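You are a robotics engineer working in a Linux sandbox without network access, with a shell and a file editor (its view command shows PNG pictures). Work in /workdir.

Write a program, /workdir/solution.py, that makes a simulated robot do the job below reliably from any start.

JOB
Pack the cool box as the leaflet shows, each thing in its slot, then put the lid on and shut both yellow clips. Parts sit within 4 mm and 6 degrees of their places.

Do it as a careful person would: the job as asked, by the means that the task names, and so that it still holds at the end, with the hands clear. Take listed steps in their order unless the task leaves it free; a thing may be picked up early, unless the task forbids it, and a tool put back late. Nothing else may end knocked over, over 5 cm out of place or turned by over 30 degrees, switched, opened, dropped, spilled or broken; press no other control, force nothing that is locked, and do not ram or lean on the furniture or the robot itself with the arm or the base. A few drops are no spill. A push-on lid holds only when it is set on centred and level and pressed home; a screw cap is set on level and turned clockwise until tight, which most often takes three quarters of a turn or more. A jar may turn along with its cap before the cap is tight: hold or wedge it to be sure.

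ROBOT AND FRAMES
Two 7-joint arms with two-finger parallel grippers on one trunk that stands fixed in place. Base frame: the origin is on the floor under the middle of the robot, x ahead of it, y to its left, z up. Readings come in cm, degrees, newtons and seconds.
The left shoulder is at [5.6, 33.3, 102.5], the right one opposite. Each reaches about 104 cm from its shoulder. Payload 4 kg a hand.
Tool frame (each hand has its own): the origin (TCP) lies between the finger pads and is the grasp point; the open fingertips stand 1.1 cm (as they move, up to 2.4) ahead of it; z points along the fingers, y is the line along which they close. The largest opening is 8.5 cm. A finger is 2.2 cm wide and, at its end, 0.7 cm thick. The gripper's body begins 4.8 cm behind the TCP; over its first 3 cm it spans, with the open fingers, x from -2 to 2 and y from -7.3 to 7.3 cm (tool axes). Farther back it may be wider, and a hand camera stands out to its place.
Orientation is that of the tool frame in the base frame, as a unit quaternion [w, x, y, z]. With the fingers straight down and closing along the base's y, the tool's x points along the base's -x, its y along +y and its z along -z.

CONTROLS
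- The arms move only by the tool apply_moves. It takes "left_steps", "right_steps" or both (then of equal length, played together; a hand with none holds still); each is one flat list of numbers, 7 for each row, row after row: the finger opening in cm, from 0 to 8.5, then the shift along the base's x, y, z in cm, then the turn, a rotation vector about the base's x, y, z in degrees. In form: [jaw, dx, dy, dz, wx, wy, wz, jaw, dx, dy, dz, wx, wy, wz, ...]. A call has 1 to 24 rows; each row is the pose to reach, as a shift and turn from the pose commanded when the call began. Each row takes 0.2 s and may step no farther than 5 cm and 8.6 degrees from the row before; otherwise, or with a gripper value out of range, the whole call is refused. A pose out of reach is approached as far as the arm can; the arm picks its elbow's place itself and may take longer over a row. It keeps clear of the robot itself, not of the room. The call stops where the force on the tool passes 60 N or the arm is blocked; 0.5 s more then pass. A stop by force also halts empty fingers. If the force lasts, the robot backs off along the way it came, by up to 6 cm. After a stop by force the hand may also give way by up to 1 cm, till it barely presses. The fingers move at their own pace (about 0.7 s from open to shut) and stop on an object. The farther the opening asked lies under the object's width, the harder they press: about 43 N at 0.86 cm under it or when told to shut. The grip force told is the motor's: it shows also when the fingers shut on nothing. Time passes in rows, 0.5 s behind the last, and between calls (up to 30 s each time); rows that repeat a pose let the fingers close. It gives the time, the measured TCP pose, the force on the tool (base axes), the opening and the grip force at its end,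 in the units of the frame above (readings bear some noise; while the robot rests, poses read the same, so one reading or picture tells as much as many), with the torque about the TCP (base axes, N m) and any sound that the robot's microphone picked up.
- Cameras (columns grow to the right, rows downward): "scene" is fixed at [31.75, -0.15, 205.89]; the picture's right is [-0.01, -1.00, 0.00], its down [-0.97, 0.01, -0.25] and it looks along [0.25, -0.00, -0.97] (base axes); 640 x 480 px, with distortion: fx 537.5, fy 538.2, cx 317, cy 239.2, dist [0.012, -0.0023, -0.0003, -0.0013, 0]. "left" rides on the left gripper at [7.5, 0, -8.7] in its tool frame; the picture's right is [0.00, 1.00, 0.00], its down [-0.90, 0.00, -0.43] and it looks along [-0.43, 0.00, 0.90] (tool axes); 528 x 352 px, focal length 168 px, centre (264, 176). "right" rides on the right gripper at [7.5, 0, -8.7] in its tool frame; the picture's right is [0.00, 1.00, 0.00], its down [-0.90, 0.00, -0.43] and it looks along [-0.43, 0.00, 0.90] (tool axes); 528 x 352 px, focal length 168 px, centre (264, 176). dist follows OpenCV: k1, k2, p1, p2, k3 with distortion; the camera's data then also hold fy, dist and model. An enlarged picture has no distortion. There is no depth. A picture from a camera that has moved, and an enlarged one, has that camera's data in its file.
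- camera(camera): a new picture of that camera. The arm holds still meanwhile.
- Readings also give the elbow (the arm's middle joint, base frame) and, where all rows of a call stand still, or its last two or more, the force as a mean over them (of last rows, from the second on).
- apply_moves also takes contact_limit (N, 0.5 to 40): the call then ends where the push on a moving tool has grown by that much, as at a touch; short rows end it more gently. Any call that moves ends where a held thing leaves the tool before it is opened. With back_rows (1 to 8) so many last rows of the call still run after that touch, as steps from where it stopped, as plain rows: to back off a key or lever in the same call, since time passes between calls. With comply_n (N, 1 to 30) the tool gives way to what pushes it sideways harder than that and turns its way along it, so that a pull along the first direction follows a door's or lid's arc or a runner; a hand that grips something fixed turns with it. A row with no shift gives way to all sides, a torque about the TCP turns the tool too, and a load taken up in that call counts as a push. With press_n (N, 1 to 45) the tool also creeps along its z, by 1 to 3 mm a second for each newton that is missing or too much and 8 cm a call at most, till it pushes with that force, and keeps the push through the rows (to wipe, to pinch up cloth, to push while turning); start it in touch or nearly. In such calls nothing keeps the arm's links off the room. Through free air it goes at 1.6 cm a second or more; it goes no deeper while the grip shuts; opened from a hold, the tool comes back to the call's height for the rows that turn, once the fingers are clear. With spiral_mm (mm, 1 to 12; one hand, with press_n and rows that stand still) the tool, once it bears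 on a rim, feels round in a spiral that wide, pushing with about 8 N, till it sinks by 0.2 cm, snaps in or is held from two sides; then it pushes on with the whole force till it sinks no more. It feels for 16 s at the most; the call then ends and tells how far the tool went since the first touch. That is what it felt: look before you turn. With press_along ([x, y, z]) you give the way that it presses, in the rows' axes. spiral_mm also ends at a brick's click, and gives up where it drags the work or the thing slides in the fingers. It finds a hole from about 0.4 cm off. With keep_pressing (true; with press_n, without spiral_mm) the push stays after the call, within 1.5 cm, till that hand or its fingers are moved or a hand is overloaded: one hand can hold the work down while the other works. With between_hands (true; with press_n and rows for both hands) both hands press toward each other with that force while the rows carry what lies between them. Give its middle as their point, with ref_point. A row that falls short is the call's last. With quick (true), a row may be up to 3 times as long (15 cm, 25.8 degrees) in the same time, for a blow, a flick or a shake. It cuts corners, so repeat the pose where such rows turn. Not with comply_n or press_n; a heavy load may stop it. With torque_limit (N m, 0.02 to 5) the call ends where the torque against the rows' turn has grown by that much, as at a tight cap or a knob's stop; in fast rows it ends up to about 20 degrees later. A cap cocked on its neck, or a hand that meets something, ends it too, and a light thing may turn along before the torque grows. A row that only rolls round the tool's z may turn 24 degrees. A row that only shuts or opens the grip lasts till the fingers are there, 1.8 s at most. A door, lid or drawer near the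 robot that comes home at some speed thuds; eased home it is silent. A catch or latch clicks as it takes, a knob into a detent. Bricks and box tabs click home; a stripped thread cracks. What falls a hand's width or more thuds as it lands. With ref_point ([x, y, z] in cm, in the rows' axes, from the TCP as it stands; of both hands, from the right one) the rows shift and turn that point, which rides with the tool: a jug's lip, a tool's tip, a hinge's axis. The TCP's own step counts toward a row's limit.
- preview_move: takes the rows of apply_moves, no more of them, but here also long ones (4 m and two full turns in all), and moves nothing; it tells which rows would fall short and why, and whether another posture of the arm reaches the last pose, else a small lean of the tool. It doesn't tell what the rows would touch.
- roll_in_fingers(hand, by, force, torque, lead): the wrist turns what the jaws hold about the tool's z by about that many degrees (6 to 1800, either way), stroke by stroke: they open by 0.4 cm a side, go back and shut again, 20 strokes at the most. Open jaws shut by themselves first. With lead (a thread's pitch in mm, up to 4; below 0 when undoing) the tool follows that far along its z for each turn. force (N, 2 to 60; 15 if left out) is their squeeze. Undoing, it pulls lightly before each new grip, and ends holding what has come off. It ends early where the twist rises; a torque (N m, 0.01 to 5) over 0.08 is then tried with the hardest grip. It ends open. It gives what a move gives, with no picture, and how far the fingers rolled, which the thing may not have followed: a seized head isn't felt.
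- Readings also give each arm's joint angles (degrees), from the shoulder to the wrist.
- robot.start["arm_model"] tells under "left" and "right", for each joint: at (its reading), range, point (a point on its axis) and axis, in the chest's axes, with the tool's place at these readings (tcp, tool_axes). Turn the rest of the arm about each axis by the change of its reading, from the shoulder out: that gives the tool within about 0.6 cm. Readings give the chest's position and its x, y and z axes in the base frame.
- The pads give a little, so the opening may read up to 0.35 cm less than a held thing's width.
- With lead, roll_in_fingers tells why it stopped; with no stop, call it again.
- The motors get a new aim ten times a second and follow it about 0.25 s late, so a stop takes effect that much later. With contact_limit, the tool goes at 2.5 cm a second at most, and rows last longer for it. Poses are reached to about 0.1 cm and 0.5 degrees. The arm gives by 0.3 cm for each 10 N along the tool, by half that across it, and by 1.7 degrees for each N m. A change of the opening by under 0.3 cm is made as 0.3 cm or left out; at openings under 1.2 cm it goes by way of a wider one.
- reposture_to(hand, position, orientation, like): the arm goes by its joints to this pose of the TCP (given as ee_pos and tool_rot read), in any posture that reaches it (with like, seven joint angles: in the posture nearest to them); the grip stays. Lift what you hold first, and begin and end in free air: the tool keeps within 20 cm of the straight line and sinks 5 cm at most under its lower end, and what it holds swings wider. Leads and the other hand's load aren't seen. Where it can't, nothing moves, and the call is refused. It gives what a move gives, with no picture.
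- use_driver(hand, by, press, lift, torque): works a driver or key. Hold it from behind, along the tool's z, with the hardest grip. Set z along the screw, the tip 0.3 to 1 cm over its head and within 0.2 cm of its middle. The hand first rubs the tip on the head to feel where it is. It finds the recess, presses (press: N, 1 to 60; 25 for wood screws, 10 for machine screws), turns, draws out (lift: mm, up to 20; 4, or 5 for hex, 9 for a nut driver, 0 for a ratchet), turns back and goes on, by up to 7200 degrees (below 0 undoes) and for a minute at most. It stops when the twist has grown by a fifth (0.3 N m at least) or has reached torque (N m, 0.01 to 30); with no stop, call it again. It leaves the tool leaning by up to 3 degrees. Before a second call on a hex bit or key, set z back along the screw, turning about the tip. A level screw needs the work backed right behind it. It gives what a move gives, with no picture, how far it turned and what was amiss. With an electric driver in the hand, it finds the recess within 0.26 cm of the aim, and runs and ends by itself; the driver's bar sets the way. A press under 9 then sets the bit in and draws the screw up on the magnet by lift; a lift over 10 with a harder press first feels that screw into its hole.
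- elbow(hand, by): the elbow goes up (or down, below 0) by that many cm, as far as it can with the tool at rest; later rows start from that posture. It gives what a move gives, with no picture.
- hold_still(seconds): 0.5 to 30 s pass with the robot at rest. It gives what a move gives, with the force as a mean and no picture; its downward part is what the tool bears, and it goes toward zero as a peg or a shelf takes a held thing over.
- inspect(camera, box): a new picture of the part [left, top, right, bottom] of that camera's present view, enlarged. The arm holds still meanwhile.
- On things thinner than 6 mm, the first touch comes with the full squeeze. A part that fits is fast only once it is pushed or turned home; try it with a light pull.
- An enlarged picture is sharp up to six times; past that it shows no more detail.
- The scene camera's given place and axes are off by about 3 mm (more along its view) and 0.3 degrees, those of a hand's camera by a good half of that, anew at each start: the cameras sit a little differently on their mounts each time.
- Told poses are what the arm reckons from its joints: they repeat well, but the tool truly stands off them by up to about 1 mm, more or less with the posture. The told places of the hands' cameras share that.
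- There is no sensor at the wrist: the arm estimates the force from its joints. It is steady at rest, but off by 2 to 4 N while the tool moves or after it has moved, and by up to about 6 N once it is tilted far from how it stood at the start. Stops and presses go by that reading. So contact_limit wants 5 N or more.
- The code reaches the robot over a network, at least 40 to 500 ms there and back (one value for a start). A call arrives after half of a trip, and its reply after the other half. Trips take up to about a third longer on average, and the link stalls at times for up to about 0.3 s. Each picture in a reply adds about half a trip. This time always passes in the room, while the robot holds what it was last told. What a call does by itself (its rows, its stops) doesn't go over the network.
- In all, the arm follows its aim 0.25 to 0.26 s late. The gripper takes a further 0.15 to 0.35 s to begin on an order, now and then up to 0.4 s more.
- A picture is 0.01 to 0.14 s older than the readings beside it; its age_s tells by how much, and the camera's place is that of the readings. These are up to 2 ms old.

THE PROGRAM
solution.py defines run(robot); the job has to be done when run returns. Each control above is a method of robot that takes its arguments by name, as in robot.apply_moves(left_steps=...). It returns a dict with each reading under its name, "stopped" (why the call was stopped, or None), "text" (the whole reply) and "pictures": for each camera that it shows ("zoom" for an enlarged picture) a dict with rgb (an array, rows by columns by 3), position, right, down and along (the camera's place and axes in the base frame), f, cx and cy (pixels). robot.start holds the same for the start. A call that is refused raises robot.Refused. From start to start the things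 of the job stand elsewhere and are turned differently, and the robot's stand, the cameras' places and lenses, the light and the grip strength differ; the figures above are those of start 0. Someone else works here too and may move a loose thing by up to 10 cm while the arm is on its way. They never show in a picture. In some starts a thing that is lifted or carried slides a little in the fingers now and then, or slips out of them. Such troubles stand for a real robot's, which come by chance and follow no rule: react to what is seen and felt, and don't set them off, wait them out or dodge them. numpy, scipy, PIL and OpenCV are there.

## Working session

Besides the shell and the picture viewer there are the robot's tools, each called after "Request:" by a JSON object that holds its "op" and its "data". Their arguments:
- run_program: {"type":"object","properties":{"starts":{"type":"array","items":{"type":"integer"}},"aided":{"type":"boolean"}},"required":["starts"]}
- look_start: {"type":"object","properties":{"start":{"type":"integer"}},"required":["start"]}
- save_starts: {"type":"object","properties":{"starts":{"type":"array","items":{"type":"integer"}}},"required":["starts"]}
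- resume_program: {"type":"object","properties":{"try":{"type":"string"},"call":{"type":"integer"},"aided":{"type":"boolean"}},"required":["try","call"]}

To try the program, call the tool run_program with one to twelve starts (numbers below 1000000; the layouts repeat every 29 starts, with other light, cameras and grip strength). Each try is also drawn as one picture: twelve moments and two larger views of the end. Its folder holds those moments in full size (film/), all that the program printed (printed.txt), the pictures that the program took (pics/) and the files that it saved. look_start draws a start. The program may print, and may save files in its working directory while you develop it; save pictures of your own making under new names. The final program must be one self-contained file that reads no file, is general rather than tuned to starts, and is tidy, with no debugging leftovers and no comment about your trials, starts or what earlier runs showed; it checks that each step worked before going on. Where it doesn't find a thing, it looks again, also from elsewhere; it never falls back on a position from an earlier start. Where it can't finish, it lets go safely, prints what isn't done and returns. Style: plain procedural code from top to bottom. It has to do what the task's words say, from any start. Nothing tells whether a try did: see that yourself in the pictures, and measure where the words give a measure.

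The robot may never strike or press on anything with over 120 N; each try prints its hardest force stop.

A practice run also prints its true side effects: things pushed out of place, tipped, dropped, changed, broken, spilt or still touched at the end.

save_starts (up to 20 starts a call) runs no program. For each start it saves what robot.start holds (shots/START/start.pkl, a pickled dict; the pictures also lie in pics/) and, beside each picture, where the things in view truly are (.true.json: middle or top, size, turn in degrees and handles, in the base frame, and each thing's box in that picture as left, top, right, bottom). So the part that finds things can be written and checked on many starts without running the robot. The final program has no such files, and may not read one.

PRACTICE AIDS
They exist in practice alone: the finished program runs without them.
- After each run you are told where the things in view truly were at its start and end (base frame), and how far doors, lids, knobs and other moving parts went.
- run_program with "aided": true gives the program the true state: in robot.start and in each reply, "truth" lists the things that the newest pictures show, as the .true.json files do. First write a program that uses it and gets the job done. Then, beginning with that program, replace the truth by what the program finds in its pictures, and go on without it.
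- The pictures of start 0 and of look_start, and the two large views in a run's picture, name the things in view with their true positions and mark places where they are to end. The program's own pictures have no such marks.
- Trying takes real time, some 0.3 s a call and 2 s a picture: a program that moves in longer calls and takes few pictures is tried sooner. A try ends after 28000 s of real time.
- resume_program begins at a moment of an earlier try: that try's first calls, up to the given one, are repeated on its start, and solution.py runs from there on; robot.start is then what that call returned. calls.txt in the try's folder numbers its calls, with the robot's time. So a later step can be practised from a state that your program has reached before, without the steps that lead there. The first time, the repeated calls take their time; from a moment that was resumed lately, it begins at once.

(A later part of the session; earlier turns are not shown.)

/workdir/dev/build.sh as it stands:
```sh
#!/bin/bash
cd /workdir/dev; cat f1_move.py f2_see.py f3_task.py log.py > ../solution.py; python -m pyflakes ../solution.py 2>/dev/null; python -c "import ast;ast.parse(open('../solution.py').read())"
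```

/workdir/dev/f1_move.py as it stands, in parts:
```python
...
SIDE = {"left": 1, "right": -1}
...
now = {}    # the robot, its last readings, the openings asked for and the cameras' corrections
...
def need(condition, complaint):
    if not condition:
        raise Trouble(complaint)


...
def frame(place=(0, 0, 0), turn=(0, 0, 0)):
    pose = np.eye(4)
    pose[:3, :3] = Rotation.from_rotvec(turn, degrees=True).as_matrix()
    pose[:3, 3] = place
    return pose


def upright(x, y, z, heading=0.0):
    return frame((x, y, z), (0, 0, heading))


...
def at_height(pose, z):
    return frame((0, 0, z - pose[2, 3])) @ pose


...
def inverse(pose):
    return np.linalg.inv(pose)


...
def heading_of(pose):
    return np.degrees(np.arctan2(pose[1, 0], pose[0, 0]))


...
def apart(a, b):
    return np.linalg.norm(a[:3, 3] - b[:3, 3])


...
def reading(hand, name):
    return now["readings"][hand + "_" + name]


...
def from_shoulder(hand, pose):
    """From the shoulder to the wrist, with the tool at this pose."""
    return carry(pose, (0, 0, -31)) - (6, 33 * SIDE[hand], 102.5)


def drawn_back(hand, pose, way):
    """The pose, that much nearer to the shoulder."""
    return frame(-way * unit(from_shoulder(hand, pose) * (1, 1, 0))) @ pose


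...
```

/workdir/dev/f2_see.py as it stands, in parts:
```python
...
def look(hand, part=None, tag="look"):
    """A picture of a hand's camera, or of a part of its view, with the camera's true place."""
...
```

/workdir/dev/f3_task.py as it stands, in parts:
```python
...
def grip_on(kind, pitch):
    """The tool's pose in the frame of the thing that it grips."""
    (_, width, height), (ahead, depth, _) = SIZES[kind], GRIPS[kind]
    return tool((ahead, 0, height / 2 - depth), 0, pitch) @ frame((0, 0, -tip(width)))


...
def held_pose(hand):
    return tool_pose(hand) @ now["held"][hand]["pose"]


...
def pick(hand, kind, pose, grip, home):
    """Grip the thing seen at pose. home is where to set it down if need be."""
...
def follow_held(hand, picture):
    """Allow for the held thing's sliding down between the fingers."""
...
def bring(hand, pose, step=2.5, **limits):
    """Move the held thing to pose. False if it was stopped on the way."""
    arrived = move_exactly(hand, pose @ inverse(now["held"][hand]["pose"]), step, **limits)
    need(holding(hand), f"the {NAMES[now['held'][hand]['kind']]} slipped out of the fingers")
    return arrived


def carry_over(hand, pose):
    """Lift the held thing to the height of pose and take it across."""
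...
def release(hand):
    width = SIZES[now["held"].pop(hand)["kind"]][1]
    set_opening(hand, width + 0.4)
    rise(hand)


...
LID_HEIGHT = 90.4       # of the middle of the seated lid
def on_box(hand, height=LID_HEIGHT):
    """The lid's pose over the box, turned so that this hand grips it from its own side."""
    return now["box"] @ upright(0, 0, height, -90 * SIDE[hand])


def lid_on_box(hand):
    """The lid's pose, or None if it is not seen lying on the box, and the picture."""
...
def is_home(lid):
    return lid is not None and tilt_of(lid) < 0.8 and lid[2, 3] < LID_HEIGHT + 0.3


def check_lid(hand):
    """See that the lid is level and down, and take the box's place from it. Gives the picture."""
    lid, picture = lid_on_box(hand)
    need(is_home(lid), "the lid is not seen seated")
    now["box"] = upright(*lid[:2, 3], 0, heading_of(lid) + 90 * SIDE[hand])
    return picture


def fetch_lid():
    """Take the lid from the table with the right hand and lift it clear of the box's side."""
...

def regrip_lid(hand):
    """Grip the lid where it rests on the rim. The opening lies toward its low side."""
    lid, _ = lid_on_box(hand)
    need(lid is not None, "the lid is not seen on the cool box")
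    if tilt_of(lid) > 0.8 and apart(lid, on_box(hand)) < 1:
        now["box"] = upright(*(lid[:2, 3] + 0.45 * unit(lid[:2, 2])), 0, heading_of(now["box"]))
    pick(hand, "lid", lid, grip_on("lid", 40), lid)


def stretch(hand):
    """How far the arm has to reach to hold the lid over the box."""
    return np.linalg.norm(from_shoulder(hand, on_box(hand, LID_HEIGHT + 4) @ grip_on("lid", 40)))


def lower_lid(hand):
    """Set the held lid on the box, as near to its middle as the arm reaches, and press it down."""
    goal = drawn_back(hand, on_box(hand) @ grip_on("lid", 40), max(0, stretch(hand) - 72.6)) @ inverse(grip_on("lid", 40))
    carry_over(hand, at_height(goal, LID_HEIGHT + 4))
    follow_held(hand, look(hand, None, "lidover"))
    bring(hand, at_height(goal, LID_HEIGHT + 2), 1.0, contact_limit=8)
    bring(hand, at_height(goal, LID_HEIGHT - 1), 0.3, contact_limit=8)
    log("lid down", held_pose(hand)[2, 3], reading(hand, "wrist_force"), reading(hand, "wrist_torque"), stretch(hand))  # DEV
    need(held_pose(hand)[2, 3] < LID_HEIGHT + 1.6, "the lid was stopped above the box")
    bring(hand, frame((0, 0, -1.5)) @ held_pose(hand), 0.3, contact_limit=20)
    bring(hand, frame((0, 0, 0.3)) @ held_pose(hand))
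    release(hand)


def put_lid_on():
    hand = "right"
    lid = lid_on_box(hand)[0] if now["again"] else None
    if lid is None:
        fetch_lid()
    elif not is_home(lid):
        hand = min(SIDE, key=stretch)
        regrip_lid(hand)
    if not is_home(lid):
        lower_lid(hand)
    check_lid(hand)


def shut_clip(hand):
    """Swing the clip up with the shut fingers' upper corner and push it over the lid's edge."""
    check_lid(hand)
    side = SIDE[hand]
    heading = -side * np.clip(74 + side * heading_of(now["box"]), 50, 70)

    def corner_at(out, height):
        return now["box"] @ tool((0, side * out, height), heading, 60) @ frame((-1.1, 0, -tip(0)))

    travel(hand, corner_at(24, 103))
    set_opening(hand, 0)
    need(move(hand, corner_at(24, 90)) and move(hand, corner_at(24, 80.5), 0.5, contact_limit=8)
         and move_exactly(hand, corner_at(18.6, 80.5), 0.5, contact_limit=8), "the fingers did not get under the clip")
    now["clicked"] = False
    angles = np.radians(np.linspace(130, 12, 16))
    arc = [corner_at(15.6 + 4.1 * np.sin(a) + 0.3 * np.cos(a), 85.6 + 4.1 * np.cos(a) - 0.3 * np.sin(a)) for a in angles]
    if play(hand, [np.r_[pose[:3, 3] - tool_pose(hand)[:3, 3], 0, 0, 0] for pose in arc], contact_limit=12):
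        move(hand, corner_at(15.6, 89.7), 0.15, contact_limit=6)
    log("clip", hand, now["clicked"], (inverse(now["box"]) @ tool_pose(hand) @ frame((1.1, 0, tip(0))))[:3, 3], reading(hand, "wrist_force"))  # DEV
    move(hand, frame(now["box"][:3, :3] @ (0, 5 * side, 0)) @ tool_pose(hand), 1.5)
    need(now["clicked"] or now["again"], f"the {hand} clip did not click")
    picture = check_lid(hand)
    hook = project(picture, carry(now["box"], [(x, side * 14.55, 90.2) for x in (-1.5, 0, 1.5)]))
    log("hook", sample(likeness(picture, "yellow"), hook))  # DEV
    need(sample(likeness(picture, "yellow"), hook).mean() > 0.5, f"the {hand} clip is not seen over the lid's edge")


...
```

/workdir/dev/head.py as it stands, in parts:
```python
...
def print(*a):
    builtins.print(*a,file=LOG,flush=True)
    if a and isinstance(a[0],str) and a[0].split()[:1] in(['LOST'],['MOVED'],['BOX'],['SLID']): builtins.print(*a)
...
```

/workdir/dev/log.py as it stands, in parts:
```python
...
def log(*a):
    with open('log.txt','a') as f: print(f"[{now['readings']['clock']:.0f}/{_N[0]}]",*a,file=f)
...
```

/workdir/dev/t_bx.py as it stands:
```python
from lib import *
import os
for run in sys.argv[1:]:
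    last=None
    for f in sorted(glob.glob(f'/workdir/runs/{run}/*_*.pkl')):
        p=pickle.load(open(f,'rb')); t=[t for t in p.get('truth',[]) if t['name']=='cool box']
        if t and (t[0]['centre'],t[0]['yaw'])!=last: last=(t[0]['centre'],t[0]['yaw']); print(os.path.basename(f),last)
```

```bash
cd /workdir/dev; python t_bx.py 028_start186 028_start177 028_start180; for s in 188 174; do echo == $s; awk '/DONE measure the cool box with the right/,/DONE put/' ../runs/028_start$s/log.txt | grep -v "  move\|survey\|find" | cut -c1-170; done;  echo; awk '/DONE shut the right/,0' ../runs/028_start186/log.txt | cut -c1-200 | head -12
```

```text
001_boxview.pkl ([71.1, -1.3, 81.0], -92.0)
031_lidon.pkl ([70.1, -6.0, 81.0], -90.0)
001_boxview.pkl ([68.3, -3.2, 81.0], -75.0)
029_lidon.pkl ([68.4, -7.0, 81.0], -73.0)
031_lidon.pkl ([68.4, -7.2, 81.0], -73.0)
001_boxview.pkl ([68.8, -3.0, 81.0], -72.0)
047_lidon.pkl ([68.3, -3.0, 81.0], -71.0)
== 188
[41/4] DONE measure the cool box with the right camera
[58/7]   follow box 1.00 err [-1.  3.  0.] yaw 0.7 tilt 0.0/0
[70/8]   hover lid 1.00 err [1.2 1.5 0. ] yaw 0.1 tilt 0.0/0
[84/9]   around lid 1.00 err [0.8 1.7 0. ] yaw -0.0 tilt 0.0/0
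[88/10]   grip lid 1.00 err [0.8 1.7 0.9] yaw -0.1 tilt 0.5/0 1.8 40.9 [-0.3  0.  -1.2  0.   0.5  0.3] [-0.2  1.  -0.3  0.  -0.3  0. ]
[106/11]   held lid 1.00 err [1.5 0.8 1.2] yaw 0.1 tilt 0.2/0 [ 0.7 -0.4 -8.  -0.  -1.   0.1] 1.8
[111/11] lid down 91.32546164846126 [-1.7, 2.1, -0.1] [-0.57, -0.39, -0.11] 69.61946437862628
[130/12]   lidon lid 0.94 err [ 2.3 -0.6  0.5] yaw 0.6 tilt 1.9/2 [ 1.9 -2.2  7.5 -1.4  1.3  0.6]
[130/12] TROUBLE the lid is not seen seated
[133/14]   lidon lid 0.94 err [ 2.3 -0.6  0.4] yaw 0.6 tilt 1.9/2 [ 1.8 -2.2  7.4 -1.4  1.3  0.6]
[142/15]   lidon lid 0.96 err [3.  0.7 0.1] yaw 0.4 tilt 2.1/2 [ 3.5  2.4  7.1  1.5 -1.6  0.3]
[152/16]   hover lid 1.00 err [ 1.6 -2.9 -0.1] yaw 0.4 tilt 2.1/2
[166/17]   around lid 0.96 err [ 1.4 -2.8 -0.1] yaw 0.4 tilt 2.1/2
[169/18]   grip lid 0.64 err [ 1.9 -0.4  0.3] yaw 0.8 tilt 1.8/2 1.8 40.6 [-7.   0.   3.  -0.  -1.1  0.3] [ 0.3 -1.3 -0.2  0.   0.   0. ]
[177/19]   held lid 0.64 err [ 0.9 -0.5  1.3] yaw 0.4 tilt 0.2/1 [ 0.1 -0.  -0.4 -0.  -0.2  0.1] 1.8
[184/19] lid down 91.20140964972117 [1.0, -3.2, -2.6] [0.48, -0.29, 0.05] 62.008987941128105
[204/20]   lidon lid 0.98 err [3.4 0.8 0. ] yaw 0.3 tilt 1.9/2 [ 2.2  1.4  6.   1.  -1.6  0.3]
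[204/20] TROUBLE the lid is not seen seated
[214/22]   lidon lid 0.96 err [ 1.8 -0.3  0.5] yaw 0.5 tilt 1.6/2 [ 2.9 -0.9  6.5 -0.9  1.3  0.5]
[224/23]   lidon lid 0.97 err [3.4 0.7 0.2] yaw 0.3 tilt 1.9/2 [ 2.2  1.4  6.2  1.  -1.6  0.3]
[234/24]   hover lid 1.00 err [ 1.8 -3.4  0.1] yaw 0.3 tilt 1.9/2
[248/25]   around lid 0.93 err [ 1.5 -3.2  0.1] yaw 0.4 tilt 1.9/2
[251/26]   grip lid 0.73 err [ 0.8 -3.1  2.1] yaw 0.8 tilt 1.7/2 1.8 41.5 [-3.1  0.  -0.8  0.  -1.1  0. ] [-0.1 -3.4  0.4  0.  -0.1  0. ]
[259/27]   held lid 0.77 err [ 1.  -2.9  1.8] yaw 0.7 tilt 0.2/0 [ 0.3  0.1 -1.   0.1 -0.1  0.2] 1.8
[267/27] lid down 91.37468045053127 [1.2, -2.9, -5.9] [0.26, -0.27, 0.09] 61.850843439266185
[287/28]   lidon lid 0.98 err [3.6 1.2 0.1] yaw 0.4 tilt 1.8/2 [ 1.9  2.3  6.1  1.  -1.5  0.4]
[287/28] TROUBLE the lid is not seen seated
[297/30]   lidon lid 0.95 err [ 1.5 -0.7  0.5] yaw 0.6 tilt 1.6/2 [ 3.3 -1.8  6.5 -0.9  1.3  0.6]
[306/31]   lidon lid 0.99 err [3.7 1.2 0.1] yaw 0.4 tilt 1.9/2 [ 2.   2.3  6.1  1.  -1.6  0.4]
[316/32]   hover lid 1.00 err [ 1.9 -2.6 -0. ] yaw 0.4 tilt 1.9/2
[329/33]   around lid 0.92 err [ 1.8 -2.4 -0. ] yaw 0.4 tilt 1.9/2
[332/34]   grip lid 0.64 err [ 0.4 -0.8  1.8] yaw 0.7 tilt 2.0/2 1.8 40.6 [-3.8  0.   2.1  0.  -0.4 -0. ] [-0.3 -1.8  0.3  0.  -0.1  0. ]
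[340/35]   held lid 0.74 err [-0.2 -1.4 -1.3] yaw 0.9 tilt 0.1/0 [ 0.4 -0.6 -3.5  0.1 -0.6  0.3] 1.8
[348/35] lid down 90.68510756103127 [-2.4, -2.2, -4.4] [0.07, -0.05, -0.11] 61.7612876151931
[368/36]   lidon lid 1.00 err [2.6 0.5 0.3] yaw 0.2 tilt 1.7/2 [ 5.2 -0.9  4.3  0.2 -1.7 -0.8]
[368/36] TROUBLE the lid is not seen seated
[378/38]   lidon lid 1.00 err [ 2.6 -0.1  0.5] yaw 0.4 tilt 1.4/2 [ 0.   1.3  4.5 -0.1  1.4 -0.6]
[387/39]   lidon lid 1.00 err [2.5 0.7 0.4] yaw 0.2 tilt 1.7/2 [ 5.1 -0.8  4.4  0.2 -1.7 -0.8]
[397/40]   hover lid 1.00 err [ 1.2 -3.3  0.3] yaw 0.2 tilt 1.7/2
[406/41]   around lid 0.89 err [ 0.5 -2.9  0.3] yaw 0.3 tilt 1.7/2
[410/42]   grip lid 0.85 err [ 1.3 -2.6  0.8] yaw 1.1 tilt 1.6/2 1.8 41.0 [-1.   0.  -0.6 -0.  -0.4 -0.2] [-0.7 -3.1 -0.1  0.   0.1  0. ]
[418/43]   held lid 0.89 err [ 1.1 -3.3  0. ] yaw -0.0 tilt 0.1/0 [ 0.3  0.5  0.  -0.   0.  -0.1] 1.8
[426/43] lid down 91.13884211861276 [2.3, -2.2, -6.8] [0.06, 0.09, -0.02] 61.692301878220356
[445/44]   lidon lid 0.97 err [ 3.1  1.1 -0.6] yaw 0.2 tilt 2.0/2 [ 3.7  4.2  6.4  1.2 -1.6  0.2]
[445/44] TROUBLE the lid is not seen seated
== 174
[35/4] DONE measure the cool box with the right camera
[48/7]   follow box 1.00 err [-0.4  3.1  0. ] yaw 0.1 tilt 0.0/0
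[57/8]   hover lid 0.98 err [3.2 0.5 0. ] yaw -0.4 tilt 0.0/0
[68/9]   around lid 1.00 err [2.2 0.3 0. ] yaw -0.4 tilt 0.0/0
[70/10]   grip lid 0.96 err [2.1 1.3 0.1] yaw 0.3 tilt 0.6/0 1.8 29.1 [ 0.4  0.  -0.4  0.  -0.2  0.2] [-0.5  1.5  0.5  0.  -0.   0. ]
[88/11]   held lid 0.96 err [2.9 2.1 0.6] yaw -0.4 tilt 0.2/0 [  0.   -0.6 -21.4   0.1  -0.2  -0.1] 1.8
[94/11] lid down 91.20008101366498 [0.8, -2.7, -1.5] [0.41, 0.1, 0.16] 63.24202305108545
[110/12]   lidon lid 0.99 err [ 0.6 -2.4 -0.1] yaw 0.2 tilt 1.9/2 [ 3.6 -2.8  7.9  1.4 -1.3 -1.9]
[110/12] TROUBLE the lid is not seen seated
[112/14]   lidon lid 0.99 err [ 0.7 -2.3 -0.1] yaw 0.2 tilt 1.9/2 [ 3.6 -2.8  7.9  1.4 -1.3 -1.9]
[114/15]   lidon lid 0.99 err [ 0.6 -2.4 -0.1] yaw 0.2 tilt 1.9/2 [ 3.6 -2.8  7.9  1.4 -1.3 -1.9]
[123/16]   hover lid 0.98 err [ 3.7  0.6 -0. ] yaw 0.2 tilt 1.9/2
[134/17]   around lid 0.86 err [3.1 1.3 0. ] yaw 0.0 tilt 1.9/2
[136/18]   grip lid 0.97 err [2.7 0.9 0.3] yaw 0.5 tilt 1.9/2 1.8 28.5 [ 0.4  0.  -0.9 -0.  -0.3 -0.2] [-0.8  0.7  0.2  0.   0.1  0. ]
[141/19]   held lid 0.96 err [2.6 0.9 0.4] yaw 0.3 tilt 0.5/0 [-0.1 -0.5 -0.1  0.   0.1  0.1] 1.8
[147/19] lid down 90.98947513452502 [0.5, -2.4, -4.5] [0.47, -0.02, 0.19] 64.44788039271312
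[165/20]   lidon lid 0.94 err [ 0.2 -2.2  0.7] yaw 0.1 tilt 2.0/2 [-2.  -4.4  4.7 -2.   0.  -0. ]
[165/20] TROUBLE the lid is not seen seated
[167/22]   lidon lid 0.94 err [ 0.2 -2.2  0.7] yaw 0.1 tilt 2.0/2 [-2.1 -4.4  4.7 -2.   0.  -0. ]
[169/23]   lidon lid 0.94 err [ 0.2 -2.2  0.7] yaw 0.1 tilt 2.0/2 [-2.  -4.4  4.7 -2.   0.  -0. ]
[177/24]   hover lid 0.98 err [2.8 0.3 0.6] yaw 0.1 tilt 2.0/2
[189/25]   around lid 0.97 err [2.6 0.5 0.6] yaw -0.1 tilt 2.0/2
[191/26]   grip lid 0.96 err [2.8 0.4 0.3] yaw 0.0 tilt 2.0/2 1.8 28.8 [ 0.1  0.  -0.1 -0.  -0.1 -0. ] [ 0.3  0.  -0.6  0.  -0.2  0. ]
[197/27]   held lid 0.96 err [ 3.6  0.7 -0.1] yaw 0.1 tilt 0.2/0 [-0.2 -0.2 -0.3  0.   0.  -0. ] 1.8
[203/27] lid down 90.82014435189845 [1.2, 0.7, -2.0] [0.28, -0.16, 0.22] 64.38519132838833
[221/28]   lidon lid 0.95 err [ 0.3 -1.9  0.6] yaw 0.0 tilt 2.0/2 [-2.1 -3.6  4.6 -2.  -0.  -0.1]
[221/28] TROUBLE the lid is not seen seated
[223/30]   lidon lid 0.95 err [ 0.3 -1.9  0.6] yaw -0.0 tilt 2.0/2 [-2.1 -3.6  4.6 -2.  -0.  -0.1]
[224/31]   lidon lid 0.95 err [ 0.3 -1.9  0.6] yaw 0.0 tilt 2.0/2 [-2.1 -3.6  4.6 -2.  -0.  -0.1]
[233/32]   hover lid 0.99 err [3.2 0.6 0.5] yaw 0.0 tilt 2.0/2
[245/33]   around lid 0.96 err [2.7 0.8 0.5] yaw -0.1 tilt 2.0/2
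[247/34]   grip lid 0.97 err [2.9 0.7 0.6] yaw -0.1 tilt 1.9/2 1.8 28.7 [ 0.   0.  -0.4  0.  -0.2  0.1] [ 0.5 -0.2  0.3  0.   0.   0. ]
[252/35]   held lid 0.96 err [ 2.7 -0.6  0.6] yaw 0.2 tilt 0.2/0 [ 0.2  0.5 -0.3  0.1 -0.   0. ] 1.8
[258/35] lid down 91.15962513900152 [-0.5, -1.5, -3.3] [0.45, -0.16, -0.19] 64.24706789646339
[276/36]   lidon lid 0.95 err [ 0.6 -2.   0.5] yaw -0.1 tilt 2.0/2 [ 0.  -2.6  4.5 -2.   0.  -0.2]
[276/36] TROUBLE the lid is not seen seated
[277/38]   lidon lid 0.95 err [ 0.6 -2.   0.5] yaw -0.1 tilt 2.0/2 [-0.  -2.6  4.5 -2.   0.  -0.2]
[279/39]   lidon lid 0.95 err [ 0.6 -2.   0.5] yaw -0.1 tilt 2.0/2 [ 0.  -2.6  4.5 -2.   0.  -0.2]
[288/40]   hover lid 0.99 err [3.2 0.4 0.4] yaw -0.0 tilt 2.0/2
[299/41]   around lid 0.96 err [3.1 0.5 0.4] yaw -0.1 tilt 2.0/2
[302/42]   grip lid 0.99 err [3.  0.5 0.5] yaw 0.2 tilt 2.2/2 1.8 28.9 [ 0.3  0.  -0.5  0.  -0.1 -0.3] [-0.4  0.7 -0.3  0.  -0.3  0. ]
[307/43]   held lid 0.95 err [ 3.   1.3 -0.2] yaw 0.3 tilt 0.2/0 [-0.  -0.6  0.   0.  -0.   0. ] 1.8
[314/43] lid down 91.07995190667596 [0.0, -1.5, -2.3] [0.57, 0.07, 0.34] 64.07404462352791
[331/44]   lidon lid 0.99 err [ 0.1 -2.6  0.2] yaw 0.1 tilt 0.1/0 [-0.2 -1.   0.2 -0.1  0.  -0. ]
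[331/44] DONE put the lid on

[203/22] DONE shut the right clip
[210/23]   lidon lid 0.88 err [0.5 1.6 0.9] yaw 0.2 tilt 0.0/0 [-0.5  3.3  0.9 -0.  -0.   0.1]
[225/23]    move left [-0.   0.  -8.7 -0.4 -0.1  0.2] {'contact_limit': 8} stopped in row 16 (left hand): the force on the tool changed by as muc [] [71.31, 25.05, 85.88] [-41.0, 74.4, -55.5, 71.2, -1
[225/23] TROUBLE the fingers did not get under the clip
[236/25]   lidon lid 0.86 err [0.5 1.5 0.5] yaw 0.2 tilt 0.0/0 [ 0.1 -0.1  0.5  0.   0.   0. ]
[251/25]    move left [-0.   0.  -8.7  0.  -0.1  0.1] {'contact_limit': 8} stopped in row 16 (left hand): the force on the tool changed by as muc [] [71.29, 25.09, 85.99] [-41.1, 74.4, -55.9, 71.2, -9
[251/25] TROUBLE the fingers did not get under the clip
[262/27]   lidon lid 0.88 err [0.6 1.4 0.6] yaw 0.2 tilt 0.0/0 [ 0.1 -0.1  0.6  0.   0.  -0. ]
[277/27]    move left [-0.   0.  -8.8 -0.  -0.1  0.1] {'contact_limit': 8} stopped in row 17 (left hand): the force on the tool changed by as muc [] [71.25, 25.07, 85.82] [-41.1, 74.6, -55.9, 71.3, -9
[277/27] TROUBLE the fingers did not get under the clip
[288/29]   lidon lid 0.88 err [0.7 1.4 0.7] yaw 0.2 tilt 0.0/0 [ 0.1  0.   0.7  0.   0.  -0. ]
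[303/29]    move left [ 0.   0.  -8.8  0.   0.2  0.1] {'contact_limit': 8} stopped in row 17 (left hand): the force on the tool changed by as muc [] [71.35, 24.97, 85.7] [-41.0, 74.6, -55.5, 71.5, -10
```

```bash
cd /workdir/dev; awk '/DONE shut the right/,0' ../runs/028_start186/log.txt | cut -c1-220 | tail -7; awk '/DONE shut the right/,0' ../runs/028_start177/log.txt | cut -c1-220 | tail -14; grep -h "lid down" ../runs/02[247]_start*/log.txt | awk '{print $4, $NF}' | sort -k2 -n | awk '{printf "%.2f/%.1f ", $1,$2}'
```

```text
[277/27] TROUBLE the fingers did not get under the clip
[288/29]   lidon lid 0.88 err [0.7 1.4 0.7] yaw 0.2 tilt 0.0/0 [ 0.1  0.   0.7  0.   0.  -0. ]
[303/29]    move left [ 0.   0.  -8.8  0.   0.2  0.1] {'contact_limit': 8} stopped in row 17 (left hand): the force on the tool changed by as muc [] [71.35, 24.97, 85.7] [-41.0, 74.6, -55.5, 71.5, -10.7, 46.2, 99.0]
[303/29] TROUBLE the fingers did not get under the clip
[315/31]   lidon lid 0.84 err [1.5 1.5 0.1] yaw 0.2 tilt 0.1/0 [49.1 -9.4  0.1  0.1  0.1  2. ]
[329/31]    move left [ 0.   0.  -8.7 -0.1  0.1  0.1] {'contact_limit': 8} stopped in row 16 (left hand): the force on the tool changed by as muc [] [69.25, 20.18, 86.41] [-42.1, 74.9, -62.8, 81.9, -1.0, 34.3, 88.6]
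[329/31] TROUBLE the fingers did not get under the clip
[247/23]    move left [ 0.   0.  -8.6  0.2  0.   0. ] {'contact_limit': 8} stopped in row 24 (left hand): the force on the tool changed by as muc [] [60.44, 22.24, 82.29] [-53.9, 75.5, -62.3, 113.3, 31.9, -0.5, 54.3]
[247/23] TROUBLE the fingers did not get under the clip
[259/25]   lidon lid 0.87 err [-2.   0.2  0.3] yaw 0.5 tilt 0.1/0 [-0.3  0.1  0.3  0.1  0.1  0. ]
[275/25]    move left [ 0.  -0.  -8.7 -0.2 -0.  -0.2] {'contact_limit': 8} stopped in row 24 (left hand): the force on the tool changed by as muc [] [60.43, 22.24, 82.33] [-53.9, 75.5, -62.3, 113.4, 28.9, -0.7, 57.4]
[275/25] TROUBLE the fingers did not get under the clip
[289/27]   lidon lid 0.87 err [-1.7  0.1  0.5] yaw 0.5 tilt 0.1/0 [ 0.3 -0.1  0.5  0.1  0.1 -0. ]
[306/27]    move left [ 0.   0.  -8.7 -0.1  0.2  0.1] {'contact_limit': 8} stopped in row 24 (left hand): the force on the tool changed by as muc [] [60.48, 22.23, 82.31] [-53.8, 75.5, -62.4, 113.1, 31.2, -0.2, 55.2]
[306/27] TROUBLE the fingers did not get under the clip
[318/29]   lidon lid 0.84 err [-1.8  0.   0.3] yaw 0.4 tilt 0.2/0 [37.8 -9.5  0.3  0.1  0.1  2. ]
[335/29]    move left [ 0.   0.  -0.8  0.   0.   0. ] {'contact_limit': 8} stopped in row 4 (left hand): the force on the tool changed by as much [] [59.78, 18.0, 81.7] [-43.5, 68.2, -53.4, 118.2, 31.0, -14.4, 46.8]
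[335/29] TROUBLE the fingers did not get under the clip
[347/31]   lidon lid 0.87 err [-1.8  0.7  0.5] yaw 0.5 tilt 0.2/0 [1.9 0.  0.5 0.1 0.1 0.1]
[363/31]    move left [ 0.   0.  -8.7  0.   0.  -0. ] {'contact_limit': 8} stopped in row 24 (left hand): the force on the tool changed by as muc [] [59.67, 17.8, 81.86] [-45.0, 70.6, -55.1, 118.1, 31.3, -14.1, 48.1]
[363/31] TROUBLE the fingers did not get under the clip
90.42/60.3 90.30/60.3 90.42/60.5 90.52/60.5 90.43/60.7 90.35/60.7 90.37/61.0 90.62/61.1 90.43/61.3 90.37/61.6 90.32/61.9 90.41/63.9 90.42/63.9 90.84/64.0 90.42/64.2 90.43/64.2 90.36/64.2 90.37/64.5 90.82/64.7 90.74/64.9 90.47/64.9 90.39/64.9 90.41/65.0 90.37/66.1 90.33/66.4 92.50/66.5 90.37/66.5 90.43/68.5 90.51/68.8 90.39/71.0 90.31/71.1 90.47/71.2 90.86/72.3 90.39/72.4 
```

```bash
cd /workdir/dev; python - <<'E'
s=open('f3_task.py').read()
a=s.index('def regrip_lid'); b=s.index('def shut_clip')
s=s[:a]+'''def stretch(hand):
    """How far the arm has to reach to hold the lid over the box."""
    return np.linalg.norm(from_shoulder(hand, on_box(hand, LID_HEIGHT + 4) @ grip_on("lid", 40)))


def carry_lid():
    """Hold the lid over the box, as near to its middle as the right arm reaches."""
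    goal = drawn_back("right", on_box("right") @ grip_on("lid", 40), max(0, stretch("right") - 72.6))
    goal = goal @ inverse(grip_on("lid", 40))
    carry_over("right", at_height(goal, LID_HEIGHT + 4))
    follow_held("right", look("right", None, "lidover"))
    bring("right", at_height(goal, LID_HEIGHT + 2), 1.0, contact_limit=8)
    return goal


def slide_lid(hand):
    """Grip the lid where it rests askew on the rim, and slide it till its low side meets the walls."""
    lid, _ = lid_on_box(hand)
    need(lid is not None, "the lid is not seen on the cool box")
    pick(hand, "lid", lid, grip_on("lid", 40), lid)
    squared = frame(turn=(0, 0, heading_of(inverse(held_pose(hand)) @ on_box(hand))))
    bring(hand, frame((0, 0, 0.1)) @ held_pose(hand) @ squared, contact_limit=8)
    for axis in now["box"][:3, :2].T:
        lean = axis @ lid[:3, 2]
        if abs(lean) > 0.008:
            way = np.sign(lean) * axis
            bring(hand, frame((apart(lid, on_box(hand)) + 1) * way) @ held_pose(hand), 0.15, contact_limit=6)
            log("slid", (inverse(on_box(hand)) @ held_pose(hand))[:3, 3], way, reading(hand, "wrist_force"))  # DEV
            bring(hand, frame(-0.15 * way) @ held_pose(hand))
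    return upright(*held_pose(hand)[:3, 3], heading_of(held_pose(hand)))


def press_lid(hand, goal):
    """Set the held lid down level under goal, press it home and let go."""
    bring(hand, at_height(goal, LID_HEIGHT - 1), 0.3, contact_limit=8)
    log("lid down", held_pose(hand)[2, 3], reading(hand, "wrist_force"), reading(hand, "wrist_torque"), stretch(hand))  # DEV
    need(held_pose(hand)[2, 3] < LID_HEIGHT + 1.6, "the lid was stopped above the box")
    bring(hand, frame((0, 0, -1.5)) @ held_pose(hand), 0.3, contact_limit=20)
    bring(hand, frame((0, 0, 0.3)) @ held_pose(hand))
    release(hand)


def put_lid_on():
    hand = min(SIDE, key=stretch)
    lid = lid_on_box(hand)[0] if now["again"] else None
    if lid is None:
        hand = "right"
        fetch_lid()
        press_lid(hand, carry_lid())
    elif not is_home(lid):
        press_lid(hand, slide_lid(hand, lid))
    check_lid(hand)


'''+s[b:]
s=s.replace('''def slide_lid(hand):
    """Grip the lid where it rests askew on the rim, and slide it till its low side meets the walls."""
    lid, _ = lid_on_box(hand)
    need(lid is not None, "the lid is not seen on the cool box")
''','''def slide_lid(hand, lid):
    """Grip the lid where it rests askew on the rim, and slide it till its low side meets the walls."""
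''')
open('f3_task.py','w').write(s)
E
cat > x_lid.py <<'E'

_carry=carry_lid
def carry_lid():
    rng=np.random.default_rng(int(now['readings']['clock']*100)); box=now['box']
    if stretch('right')>68: a=np.radians(rng.uniform(170,215)); r=rng.uniform(1,3); off=upright(r*np.cos(a),r*np.sin(a),0); now['box']=off@box
    else: a=rng.uniform(0,2*np.pi); r=rng.uniform(0.5,1.3); now['box']=box@upright(r*np.cos(a),r*np.sin(a),0,rng.normal(0,1))
    print('offset',round(r,2),round(np.degrees(a)))
    try: return _carry()
    finally:
        if rng.random()<0.5 or r>1.3: now['box']=box; print('box known')
def pack(index): pass
def shut_clip(hand): pass
E
cat f1_move.py f2_see.py f3_task.py log.py x_lid.py > ../solution.py
```

```text
(no output)
```

Request:
{"op": "run_program", "data": {"starts": [184,185,188,180,177,174,209,212], "aided": true}}

```text
start 184: the program ran to its end; ended at 168 s after 95 calls; force stops 0; side effects: none; picture: runs/029_start184/film.png
truly, at the start (base frame, cm): cool box middle [71.0, -4.1, 81.0], turned -102.0 degrees; ice pack middle [83.0, 19.5, 79.5], turned -97.0 degrees; ice pack middle [67.2, 48.7, 79.5], turned -92.0 degrees; ice pack middle [62.0, 27.6, 79.5], turned 1.0 degrees; tortelloni pack middle [74.3, 28.9, 79.5], turned -84.0 degrees; tortelloni pack middle [76.1, 37.3, 79.5], turned -87.0 degrees; basil pesto jar middle [55.2, 20.3, 78.0], turned -86.0 degrees; tomato pesto jar middle [55.7, 30.1, 78.0], turned -93.0 degrees; basil pesto jar middle [57.2, 41.6, 78.0], turned -99.0 degrees; temperature logger middle [63.7, 42.6, 78.4], turned -176.0 degrees; cool box lid middle [67.5, -43.3, 77.2], turned 3.0 degrees; cool box right clip middle [67.1, -21.8, 84.6], turned to 115.0 degrees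 (shut 0.0, open 115.0)
truly, at the end (base frame, cm): cool box middle [71.0, -4.1, 81.0], turned -102.0 degrees; ice pack middle [83.0, 19.5, 79.5], turned -97.0 degrees; ice pack middle [67.2, 48.7, 79.5], turned -92.0 degrees; ice pack middle [62.0, 27.6, 79.5], turned 1.0 degrees; tortelloni pack middle [74.3, 28.9, 79.5], turned -84.0 degrees; tortelloni pack middle [76.1, 37.3, 79.5], turned -87.0 degrees; basil pesto jar middle [55.2, 20.3, 78.0], turned -86.0 degrees; tomato pesto jar middle [55.7, 30.1, 78.0], turned -93.0 degrees; basil pesto jar middle [57.2, 41.6, 78.0], turned -99.0 degrees; temperature logger middle [63.7, 42.6, 78.4], turned -176.0 degrees; cool box lid middle [71.1, -4.0, 90.4], turned 78.0 degrees
truly, parts that move: cool box right clip turns from 0 (shut) to 115 (open) degrees: 115 at the start, 115 to 115 on the way, 115 at the end; cool box left clip turns from 0 (shut) to 115 (open) degrees: 115 at the start, 115 to 115 on the way, 115 at the end
offset 1.18 284
box known
Trouble: the lid is not seen seated
The cool box is packed and shut.

start 185: the program ran to its end; ended at 193 s after 96 calls; force stops 0; side effects: none; picture: runs/029_start185/film.png
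truly, at the start (base frame, cm): cool box middle [65.6, -4.1, 81.0], turned -97.0 degrees; ice pack middle [80.1, 17.8, 79.5], turned -99.0 degrees; ice pack middle [75.0, 48.3, 79.5], turned -111.0 degrees; ice pack middle [64.7, 26.0, 79.5], turned -10.0 degrees; tortelloni pack middle [78.7, 28.9, 79.5], turned -96.0 degrees; tortelloni pack middle [79.8, 37.3, 79.5], turned -87.0 degrees; basil pesto jar middle [56.5, 19.8, 78.0], turned -57.0 degrees; tomato pesto jar middle [54.6, 30.0, 78.0], turned -85.0 degrees; basil pesto jar middle [55.6, 37.9, 78.0], turned -102.0 degrees; temperature logger middle [64.1, 38.0, 78.4], turned -179.0 degrees; cool box lid middle [66.5, -38.6, 77.2], turned 2.0 degrees; cool box right clip middle [63.5, -22.1, 84.6], turned to 115.0 degrees (shut 0.0, open 115.0); cool box left clip middle [67.7, 13.9, 84.6], turned to 115.0 degrees (shut 0.0, open 115.0)
truly, at the end (base frame, cm): cool box middle [65.6, -4.1, 81.0], turned -97.0 degrees; ice pack middle [80.1, 17.8, 79.5], turned -99.0 degrees; ice pack middle [75.0, 48.3, 79.5], turned -111.0 degrees; ice pack middle [64.7, 26.0, 79.5], turned -10.0 degrees; tortelloni pack middle [78.7, 28.9, 79.5], turned -96.0 degrees; tortelloni pack middle [79.8, 37.3, 79.5], turned -87.0 degrees; basil pesto jar middle [56.5, 19.8, 78.0], turned -57.0 degrees; tomato pesto jar middle [54.6, 30.0, 78.0], turned -85.0 degrees; basil pesto jar middle [55.6, 37.9, 78.0], turned -102.0 degrees; temperature logger middle [64.1, 38.0, 78.4], turned -179.0 degrees; cool box lid middle [65.6, -4.0, 90.4], turned 83.0 degrees; cool box right clip middle [63.5, -22.1, 84.6], turned to 115.0 degrees (shut 0.0, open 115.0)
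truly, parts that move: cool box right clip turns from 0 (shut) to 115 (open) degrees: 115 at the start, 115 to 115 on the way, 115 at the end; cool box left clip turns from 0 (shut) to 115 (open) degrees: 115 at the start, 115 to 115 on the way, 115 at the end
offset 0.61 246
Trouble: the lid is not seen seated
The cool box is packed and shut.

start 188: the program ran to its end; ended at 204 s after 87 calls; force stops 0; side effects: none; picture: runs/029_start188/film.png
truly, at the start (base frame, cm): cool box middle [67.1, -2.7, 81.0], turned -79.0 degrees; ice pack middle [78.8, 22.3, 79.5], turned -91.0 degrees; ice pack middle [78.7, 46.5, 79.5], turned -111.0 degrees; ice pack middle [63.3, 29.2, 79.5], turned 1.0 degrees; tortelloni pack middle [78.6, 28.9, 79.5], turned -82.0 degrees; tortelloni pack middle [75.5, 37.0, 79.5], turned -90.0 degrees; basil pesto jar middle [53.9, 21.1, 78.0], turned -81.0 degrees; tomato pesto jar middle [56.5, 28.9, 78.0], turned -85.0 degrees; basil pesto jar middle [53.1, 39.1, 78.0], turned -84.0 degrees; temperature logger middle [64.0, 46.3, 78.4], turned -176.0 degrees; cool box lid middle [67.5, -40.4, 77.2], turned -9.0 degrees; cool box left clip middle [63.5, 15.1, 84.6], turned to 115.0 degrees (shut 0.0, open 115.0); cool box right clip middle [70.7, -20.5, 84.6], turned to 115.0 degrees (shut 0.0, open 115.0)
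truly, at the end (base frame, cm): cool box middle [67.1, -2.7, 81.0], turned -79.0 degrees; ice pack middle [78.8, 22.3, 79.5], turned -91.0 degrees; ice pack middle [78.7, 46.5, 79.5], turned -111.0 degrees; ice pack middle [63.3, 29.2, 79.5], turned 1.0 degrees; tortelloni pack middle [78.6, 28.9, 79.5], turned -82.0 degrees; tortelloni pack middle [75.5, 37.0, 79.5], turned -90.0 degrees; basil pesto jar middle [53.9, 21.1, 78.0], turned -81.0 degrees; tomato pesto jar middle [56.5, 28.9, 78.0], turned -85.0 degrees; basil pesto jar middle [53.1, 39.1, 78.0], turned -84.0 degrees; temperature logger middle [64.0, 46.3, 78.4], turned -176.0 degrees; cool box lid middle [67.2, -2.8, 90.4], turned 101.0 degrees
truly, parts that move: cool box left clip turns from 0 (shut) to 115 (open) degrees: 115 at the start, 115 to 115 on the way, 115 at the end; cool box right clip turns from 0 (shut) to 115 (open) degrees: 115 at the start, 115 to 115 on the way, 115 at the end
offset 1.55 205
box known
Trouble: the lid is not seen seated
The cool box is packed and shut.

start 180: the program ran to its end; ended at 269 s after 129 calls; force stops 0; side effects: none; picture: runs/029_start180/film.png
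truly, at the start (base frame, cm): cool box middle [68.8, -3.0, 81.0], turned -72.0 degrees; ice pack middle [74.6, 20.9, 79.5], turned -95.0 degrees; ice pack middle [79.9, 45.2, 79.5], turned -88.0 degrees; ice pack middle [62.2, 28.3, 79.5], turned 5.0 degrees; tortelloni pack middle [74.3, 28.7, 79.5], turned -93.0 degrees; tortelloni pack middle [76.4, 37.6, 79.5], turned -83.0 degrees; basil pesto jar middle [53.3, 21.6, 78.0], turned -92.0 degrees; tomato pesto jar middle [54.8, 30.4, 78.0], turned -94.0 degrees; basil pesto jar middle [55.1, 41.8, 78.0], turned -73.0 degrees; temperature logger middle [64.7, 45.2, 78.4], turned -160.0 degrees; cool box lid middle [72.1, -43.5, 77.2], turned -10.0 degrees; cool box left clip middle [63.2, 14.2, 84.6], turned to 115.0 degrees (shut 0.0, open 115.0); cool box right clip middle [74.5, -20.3, 84.6], turned to 115.0 degrees (shut 0.0, open 115.0)
truly, at the end (base frame, cm): cool box middle [68.8, -3.0, 81.0], turned -72.0 degrees; ice pack middle [74.6, 20.9, 79.5], turned -95.0 degrees; ice pack middle [79.9, 45.2, 79.5], turned -88.0 degrees; ice pack middle [62.2, 28.3, 79.5], turned 5.0 degrees; tortelloni pack middle [74.3, 28.7, 79.5], turned -93.0 degrees; tortelloni pack middle [76.4, 37.6, 79.5], turned -83.0 degrees; basil pesto jar middle [53.3, 21.6, 78.0], turned -92.0 degrees; tomato pesto jar middle [54.8, 30.4, 78.0], turned -94.0 degrees; basil pesto jar middle [55.1, 41.8, 78.0], turned -73.0 degrees; temperature logger middle [64.7, 45.2, 78.4], turned -160.0 degrees; cool box lid middle [66.1, -4.0, 90.9], turned 108.0 degrees
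truly, parts that move: cool box left clip turns from 0 (shut) to 115 (open) degrees: 115 at the start, 115 to 115 on the way, 115 at the end; cool box right clip turns from 0 (shut) to 115 (open) degrees: 115 at the start, 115 to 115 on the way, 115 at the end
Trouble: the lid is not where it was seen
offset 2.58 196
box known
Trouble: the lid is not seen seated
Trouble: the fingers were stopped on their way to the lid
Trouble: the fingers were stopped on their way to the lid
Trouble: the fingers were stopped on their way to the lid
Not done: put the lid on, shut the right clip, shut the left clip

start 177: the program ran to its end; ended at 271 s after 155 calls; force stops 0; side effects: none; picture: runs/029_start177/film.png
truly, at the start (base frame, cm): cool box middle [68.3, -3.2, 81.0], turned -75.0 degrees; ice pack middle [75.4, 21.0, 79.5], turned -90.0 degrees; ice pack middle [76.6, 48.1, 79.5], turned -124.0 degrees; ice pack middle [62.3, 29.4, 79.5], turned 7.0 degrees; tortelloni pack middle [81.8, 27.1, 79.5], turned -89.0 degrees; tortelloni pack middle [75.2, 36.1, 79.5], turned -81.0 degrees; basil pesto jar middle [53.1, 21.2, 78.0], turned -85.0 degrees; tomato pesto jar middle [54.0, 29.6, 78.0], turned -83.0 degrees; basil pesto jar middle [57.2, 42.2, 78.0], turned -94.0 degrees; temperature logger middle [63.4, 41.7, 78.4], turned 177.0 degrees; cool box lid middle [68.4, -41.4, 77.2], turned 13.0 degrees; cool box left clip middle [63.4, 14.2, 84.6], turned to 115.0 degrees (shut 0.0, open 115.0); cool box right clip middle [73.1, -20.7, 84.6], turned to 115.0 degrees (shut 0.0, open 115.0)
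truly, at the end (base frame, cm): cool box middle [68.3, -3.2, 81.0], turned -75.0 degrees; ice pack middle [75.4, 21.0, 79.5], turned -90.0 degrees; ice pack middle [76.6, 48.1, 79.5], turned -124.0 degrees; ice pack middle [62.3, 29.4, 79.5], turned 7.0 degrees; tortelloni pack middle [81.8, 27.1, 79.5], turned -89.0 degrees; tortelloni pack middle [75.2, 36.1, 79.5], turned -81.0 degrees; basil pesto jar middle [53.1, 21.2, 78.0], turned -85.0 degrees; tomato pesto jar middle [54.0, 29.6, 78.0], turned -83.0 degrees; basil pesto jar middle [57.2, 42.2, 78.0], turned -94.0 degrees; temperature logger middle [63.4, 41.7, 78.4], turned 177.0 degrees; cool box lid middle [68.4, -3.1, 90.4], turned 105.0 degrees
truly, parts that move: cool box left clip turns from 0 (shut) to 115 (open) degrees: 115 at the start, 115 to 115 on the way, 115 at the end; cool box right clip turns from 0 (shut) to 115 (open) degrees: 115 at the start, 115 to 115 on the way, 115 at the end
offset 1.39 183
box known
Trouble: the lid is not seen seated
Trouble: the lid is not seen seated
Trouble: the lid is not seen seated
The cool box is packed and shut.

start 174: the program ran to its end; ended at 305 s after 176 calls; force stops 0; side effects: none; picture: runs/029_start174/film.png
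truly, at the start (base frame, cm): cool box middle [70.1, -5.1, 81.0], turned -100.0 degrees; ice pack middle [83.6, 20.7, 79.5], turned -106.0 degrees; ice pack middle [67.5, 47.8, 79.5], turned -87.0 degrees; ice pack middle [63.7, 29.0, 79.5], turned -5.0 degrees; tortelloni pack middle [75.3, 28.6, 79.5], turned -92.0 degrees; tortelloni pack middle [78.1, 37.2, 79.5], turned -93.0 degrees; basil pesto jar middle [57.1, 19.6, 78.0], turned -84.0 degrees; tomato pesto jar middle [55.5, 29.6, 78.0], turned -109.0 degrees; basil pesto jar middle [54.2, 41.4, 78.0], turned -63.0 degrees; temperature logger middle [60.5, 42.1, 78.4], turned -165.0 degrees; cool box lid middle [70.0, -41.5, 77.2], turned 0.0 degrees; cool box left clip middle [73.3, 12.8, 84.6], turned to 115.0 degrees (shut 0.0, open 115.0); cool box right clip middle [67.0, -23.0, 84.6], turned to 115.0 degrees (shut 0.0, open 115.0)
truly, at the end (base frame, cm): cool box middle [70.2, -5.1, 81.0], turned -100.0 degrees; ice pack middle [83.6, 20.7, 79.5], turned -106.0 degrees; ice pack middle [67.5, 47.8, 79.5], turned -87.0 degrees; ice pack middle [63.7, 29.0, 79.5], turned -5.0 degrees; tortelloni pack middle [75.3, 28.6, 79.5], turned -92.0 degrees; tortelloni pack middle [78.1, 37.2, 79.5], turned -93.0 degrees; basil pesto jar middle [57.1, 19.6, 78.0], turned -84.0 degrees; tomato pesto jar middle [55.5, 29.6, 78.0], turned -109.0 degrees; basil pesto jar middle [54.2, 41.4, 78.0], turned -63.0 degrees; temperature logger middle [60.5, 42.1, 78.4], turned -165.0 degrees; cool box lid middle [71.6, -4.7, 91.2], turned 80.0 degrees; cool box right clip middle [67.0, -23.0, 84.6], turned to 115.0 degrees (shut 0.0, open 115.0)
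truly, parts that move: cool box left clip turns from 0 (shut) to 115 (open) degrees: 115 at the start, 115 to 115 on the way, 115 at the end; cool box right clip turns from 0 (shut) to 115 (open) degrees: 115 at the start, 115 to 115 on the way, 115 at the end
offset 1.14 21
Trouble: the lid is not seen seated
Trouble: the lid is not seen seated
Trouble: the lid is not seen seated
Trouble: the lid is not seen seated
Trouble: the lid is not seen seated
Not done: put the lid on, shut the right clip, shut the left clip

start 209: the program ran to its end; ended at 213 s after 114 calls; force stops 0; side effects: none; picture: runs/029_start209/film.png
truly, at the start (base frame, cm): cool box middle [68.8, -3.0, 81.0], turned -72.0 degrees; ice pack middle [74.6, 20.9, 79.5], turned -95.0 degrees; ice pack middle [79.9, 45.2, 79.5], turned -88.0 degrees; ice pack middle [62.2, 28.3, 79.5], turned 5.0 degrees; tortelloni pack middle [74.3, 28.7, 79.5], turned -93.0 degrees; tortelloni pack middle [76.4, 37.6, 79.5], turned -83.0 degrees; basil pesto jar middle [53.3, 21.6, 78.0], turned -92.0 degrees; tomato pesto jar middle [54.8, 30.4, 78.0], turned -94.0 degrees; basil pesto jar middle [55.1, 41.8, 78.0], turned -73.0 degrees; temperature logger middle [64.7, 45.2, 78.4], turned -160.0 degrees; cool box lid middle [72.1, -43.5, 77.2], turned -10.0 degrees; cool box left clip middle [63.2, 14.2, 84.6], turned to 115.0 degrees (shut 0.0, open 115.0); cool box right clip middle [74.5, -20.3, 84.6], turned to 115.0 degrees (shut 0.0, open 115.0)
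truly, at the end (base frame, cm): cool box middle [68.8, -3.0, 81.0], turned -72.0 degrees; ice pack middle [74.6, 20.9, 79.5], turned -95.0 degrees; ice pack middle [79.9, 45.2, 79.5], turned -88.0 degrees; ice pack middle [62.2, 28.3, 79.5], turned 5.0 degrees; tortelloni pack middle [74.3, 28.7, 79.5], turned -93.0 degrees; tortelloni pack middle [76.4, 37.6, 79.5], turned -83.0 degrees; basil pesto jar middle [53.3, 21.6, 78.0], turned -92.0 degrees; tomato pesto jar middle [54.8, 30.4, 78.0], turned -94.0 degrees; basil pesto jar middle [55.1, 41.8, 78.0], turned -73.0 degrees; temperature logger middle [64.7, 45.2, 78.4], turned -160.0 degrees; cool box lid middle [68.9, -3.0, 90.4], turned 108.0 degrees
truly, parts that move: cool box left clip turns from 0 (shut) to 115 (open) degrees: 115 at the start, 115 to 115 on the way, 115 at the end; cool box right clip turns from 0 (shut) to 115 (open) degrees: 115 at the start, 115 to 115 on the way, 115 at the end
offset 2.73 196
box known
Trouble: the lid is not seen seated
Trouble: the fingers were stopped on their way to the lid
The cool box is packed and shut.

start 212: the program ran to its end; ended at 200 s after 92 calls; force stops 0; side effects: none; picture: runs/029_start212/film.png
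truly, at the start (base frame, cm): cool box middle [65.5, -4.1, 81.0], turned -85.0 degrees; ice pack middle [78.4, 21.0, 79.5], turned -98.0 degrees; ice pack middle [73.9, 45.8, 79.5], turned -101.0 degrees; ice pack middle [64.8, 26.5, 79.5], turned 8.0 degrees; tortelloni pack middle [76.6, 28.6, 79.5], turned -89.0 degrees; tortelloni pack middle [77.8, 37.7, 79.5], turned -89.0 degrees; basil pesto jar middle [57.7, 20.1, 78.0], turned -78.0 degrees; tomato pesto jar middle [52.9, 29.8, 78.0], turned -89.0 degrees; basil pesto jar middle [54.1, 41.4, 78.0], turned -113.0 degrees; temperature logger middle [60.2, 44.0, 78.4], turned -180.0 degrees; cool box lid middle [70.9, -42.4, 77.2], turned 16.0 degrees; cool box right clip middle [67.1, -22.2, 84.6], turned to 115.0 degrees (shut 0.0, open 115.0); cool box left clip middle [63.9, 13.9, 84.6], turned to 115.0 degrees (shut 0.0, open 115.0)
truly, at the end (base frame, cm): cool box middle [65.5, -4.1, 81.0], turned -85.0 degrees; ice pack middle [78.4, 21.0, 79.5], turned -98.0 degrees; ice pack middle [73.9, 45.8, 79.5], turned -101.0 degrees; ice pack middle [64.8, 26.5, 79.5], turned 8.0 degrees; tortelloni pack middle [76.6, 28.6, 79.5], turned -89.0 degrees; tortelloni pack middle [77.8, 37.7, 79.5], turned -89.0 degrees; basil pesto jar middle [57.7, 20.1, 78.0], turned -78.0 degrees; tomato pesto jar middle [52.9, 29.8, 78.0], turned -89.0 degrees; basil pesto jar middle [54.1, 41.4, 78.0], turned -113.0 degrees; temperature logger middle [60.2, 44.0, 78.4], turned -180.0 degrees; cool box lid middle [65.6, -4.1, 90.4], turned 95.0 degrees; cool box right clip middle [67.1, -22.2, 84.6], turned to 115.0 degrees (shut 0.0, open 115.0)
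truly, parts that move: cool box right clip turns from 0 (shut) to 115 (open) degrees: 115 at the start, 115 to 115 on the way, 115 at the end; cool box left clip turns from 0 (shut) to 115 (open) degrees: 115 at the start, 115 to 115 on the way, 115 at the end
offset 0.98 180
Trouble: the lid is not seen seated
The cool box is packed and shut.
```

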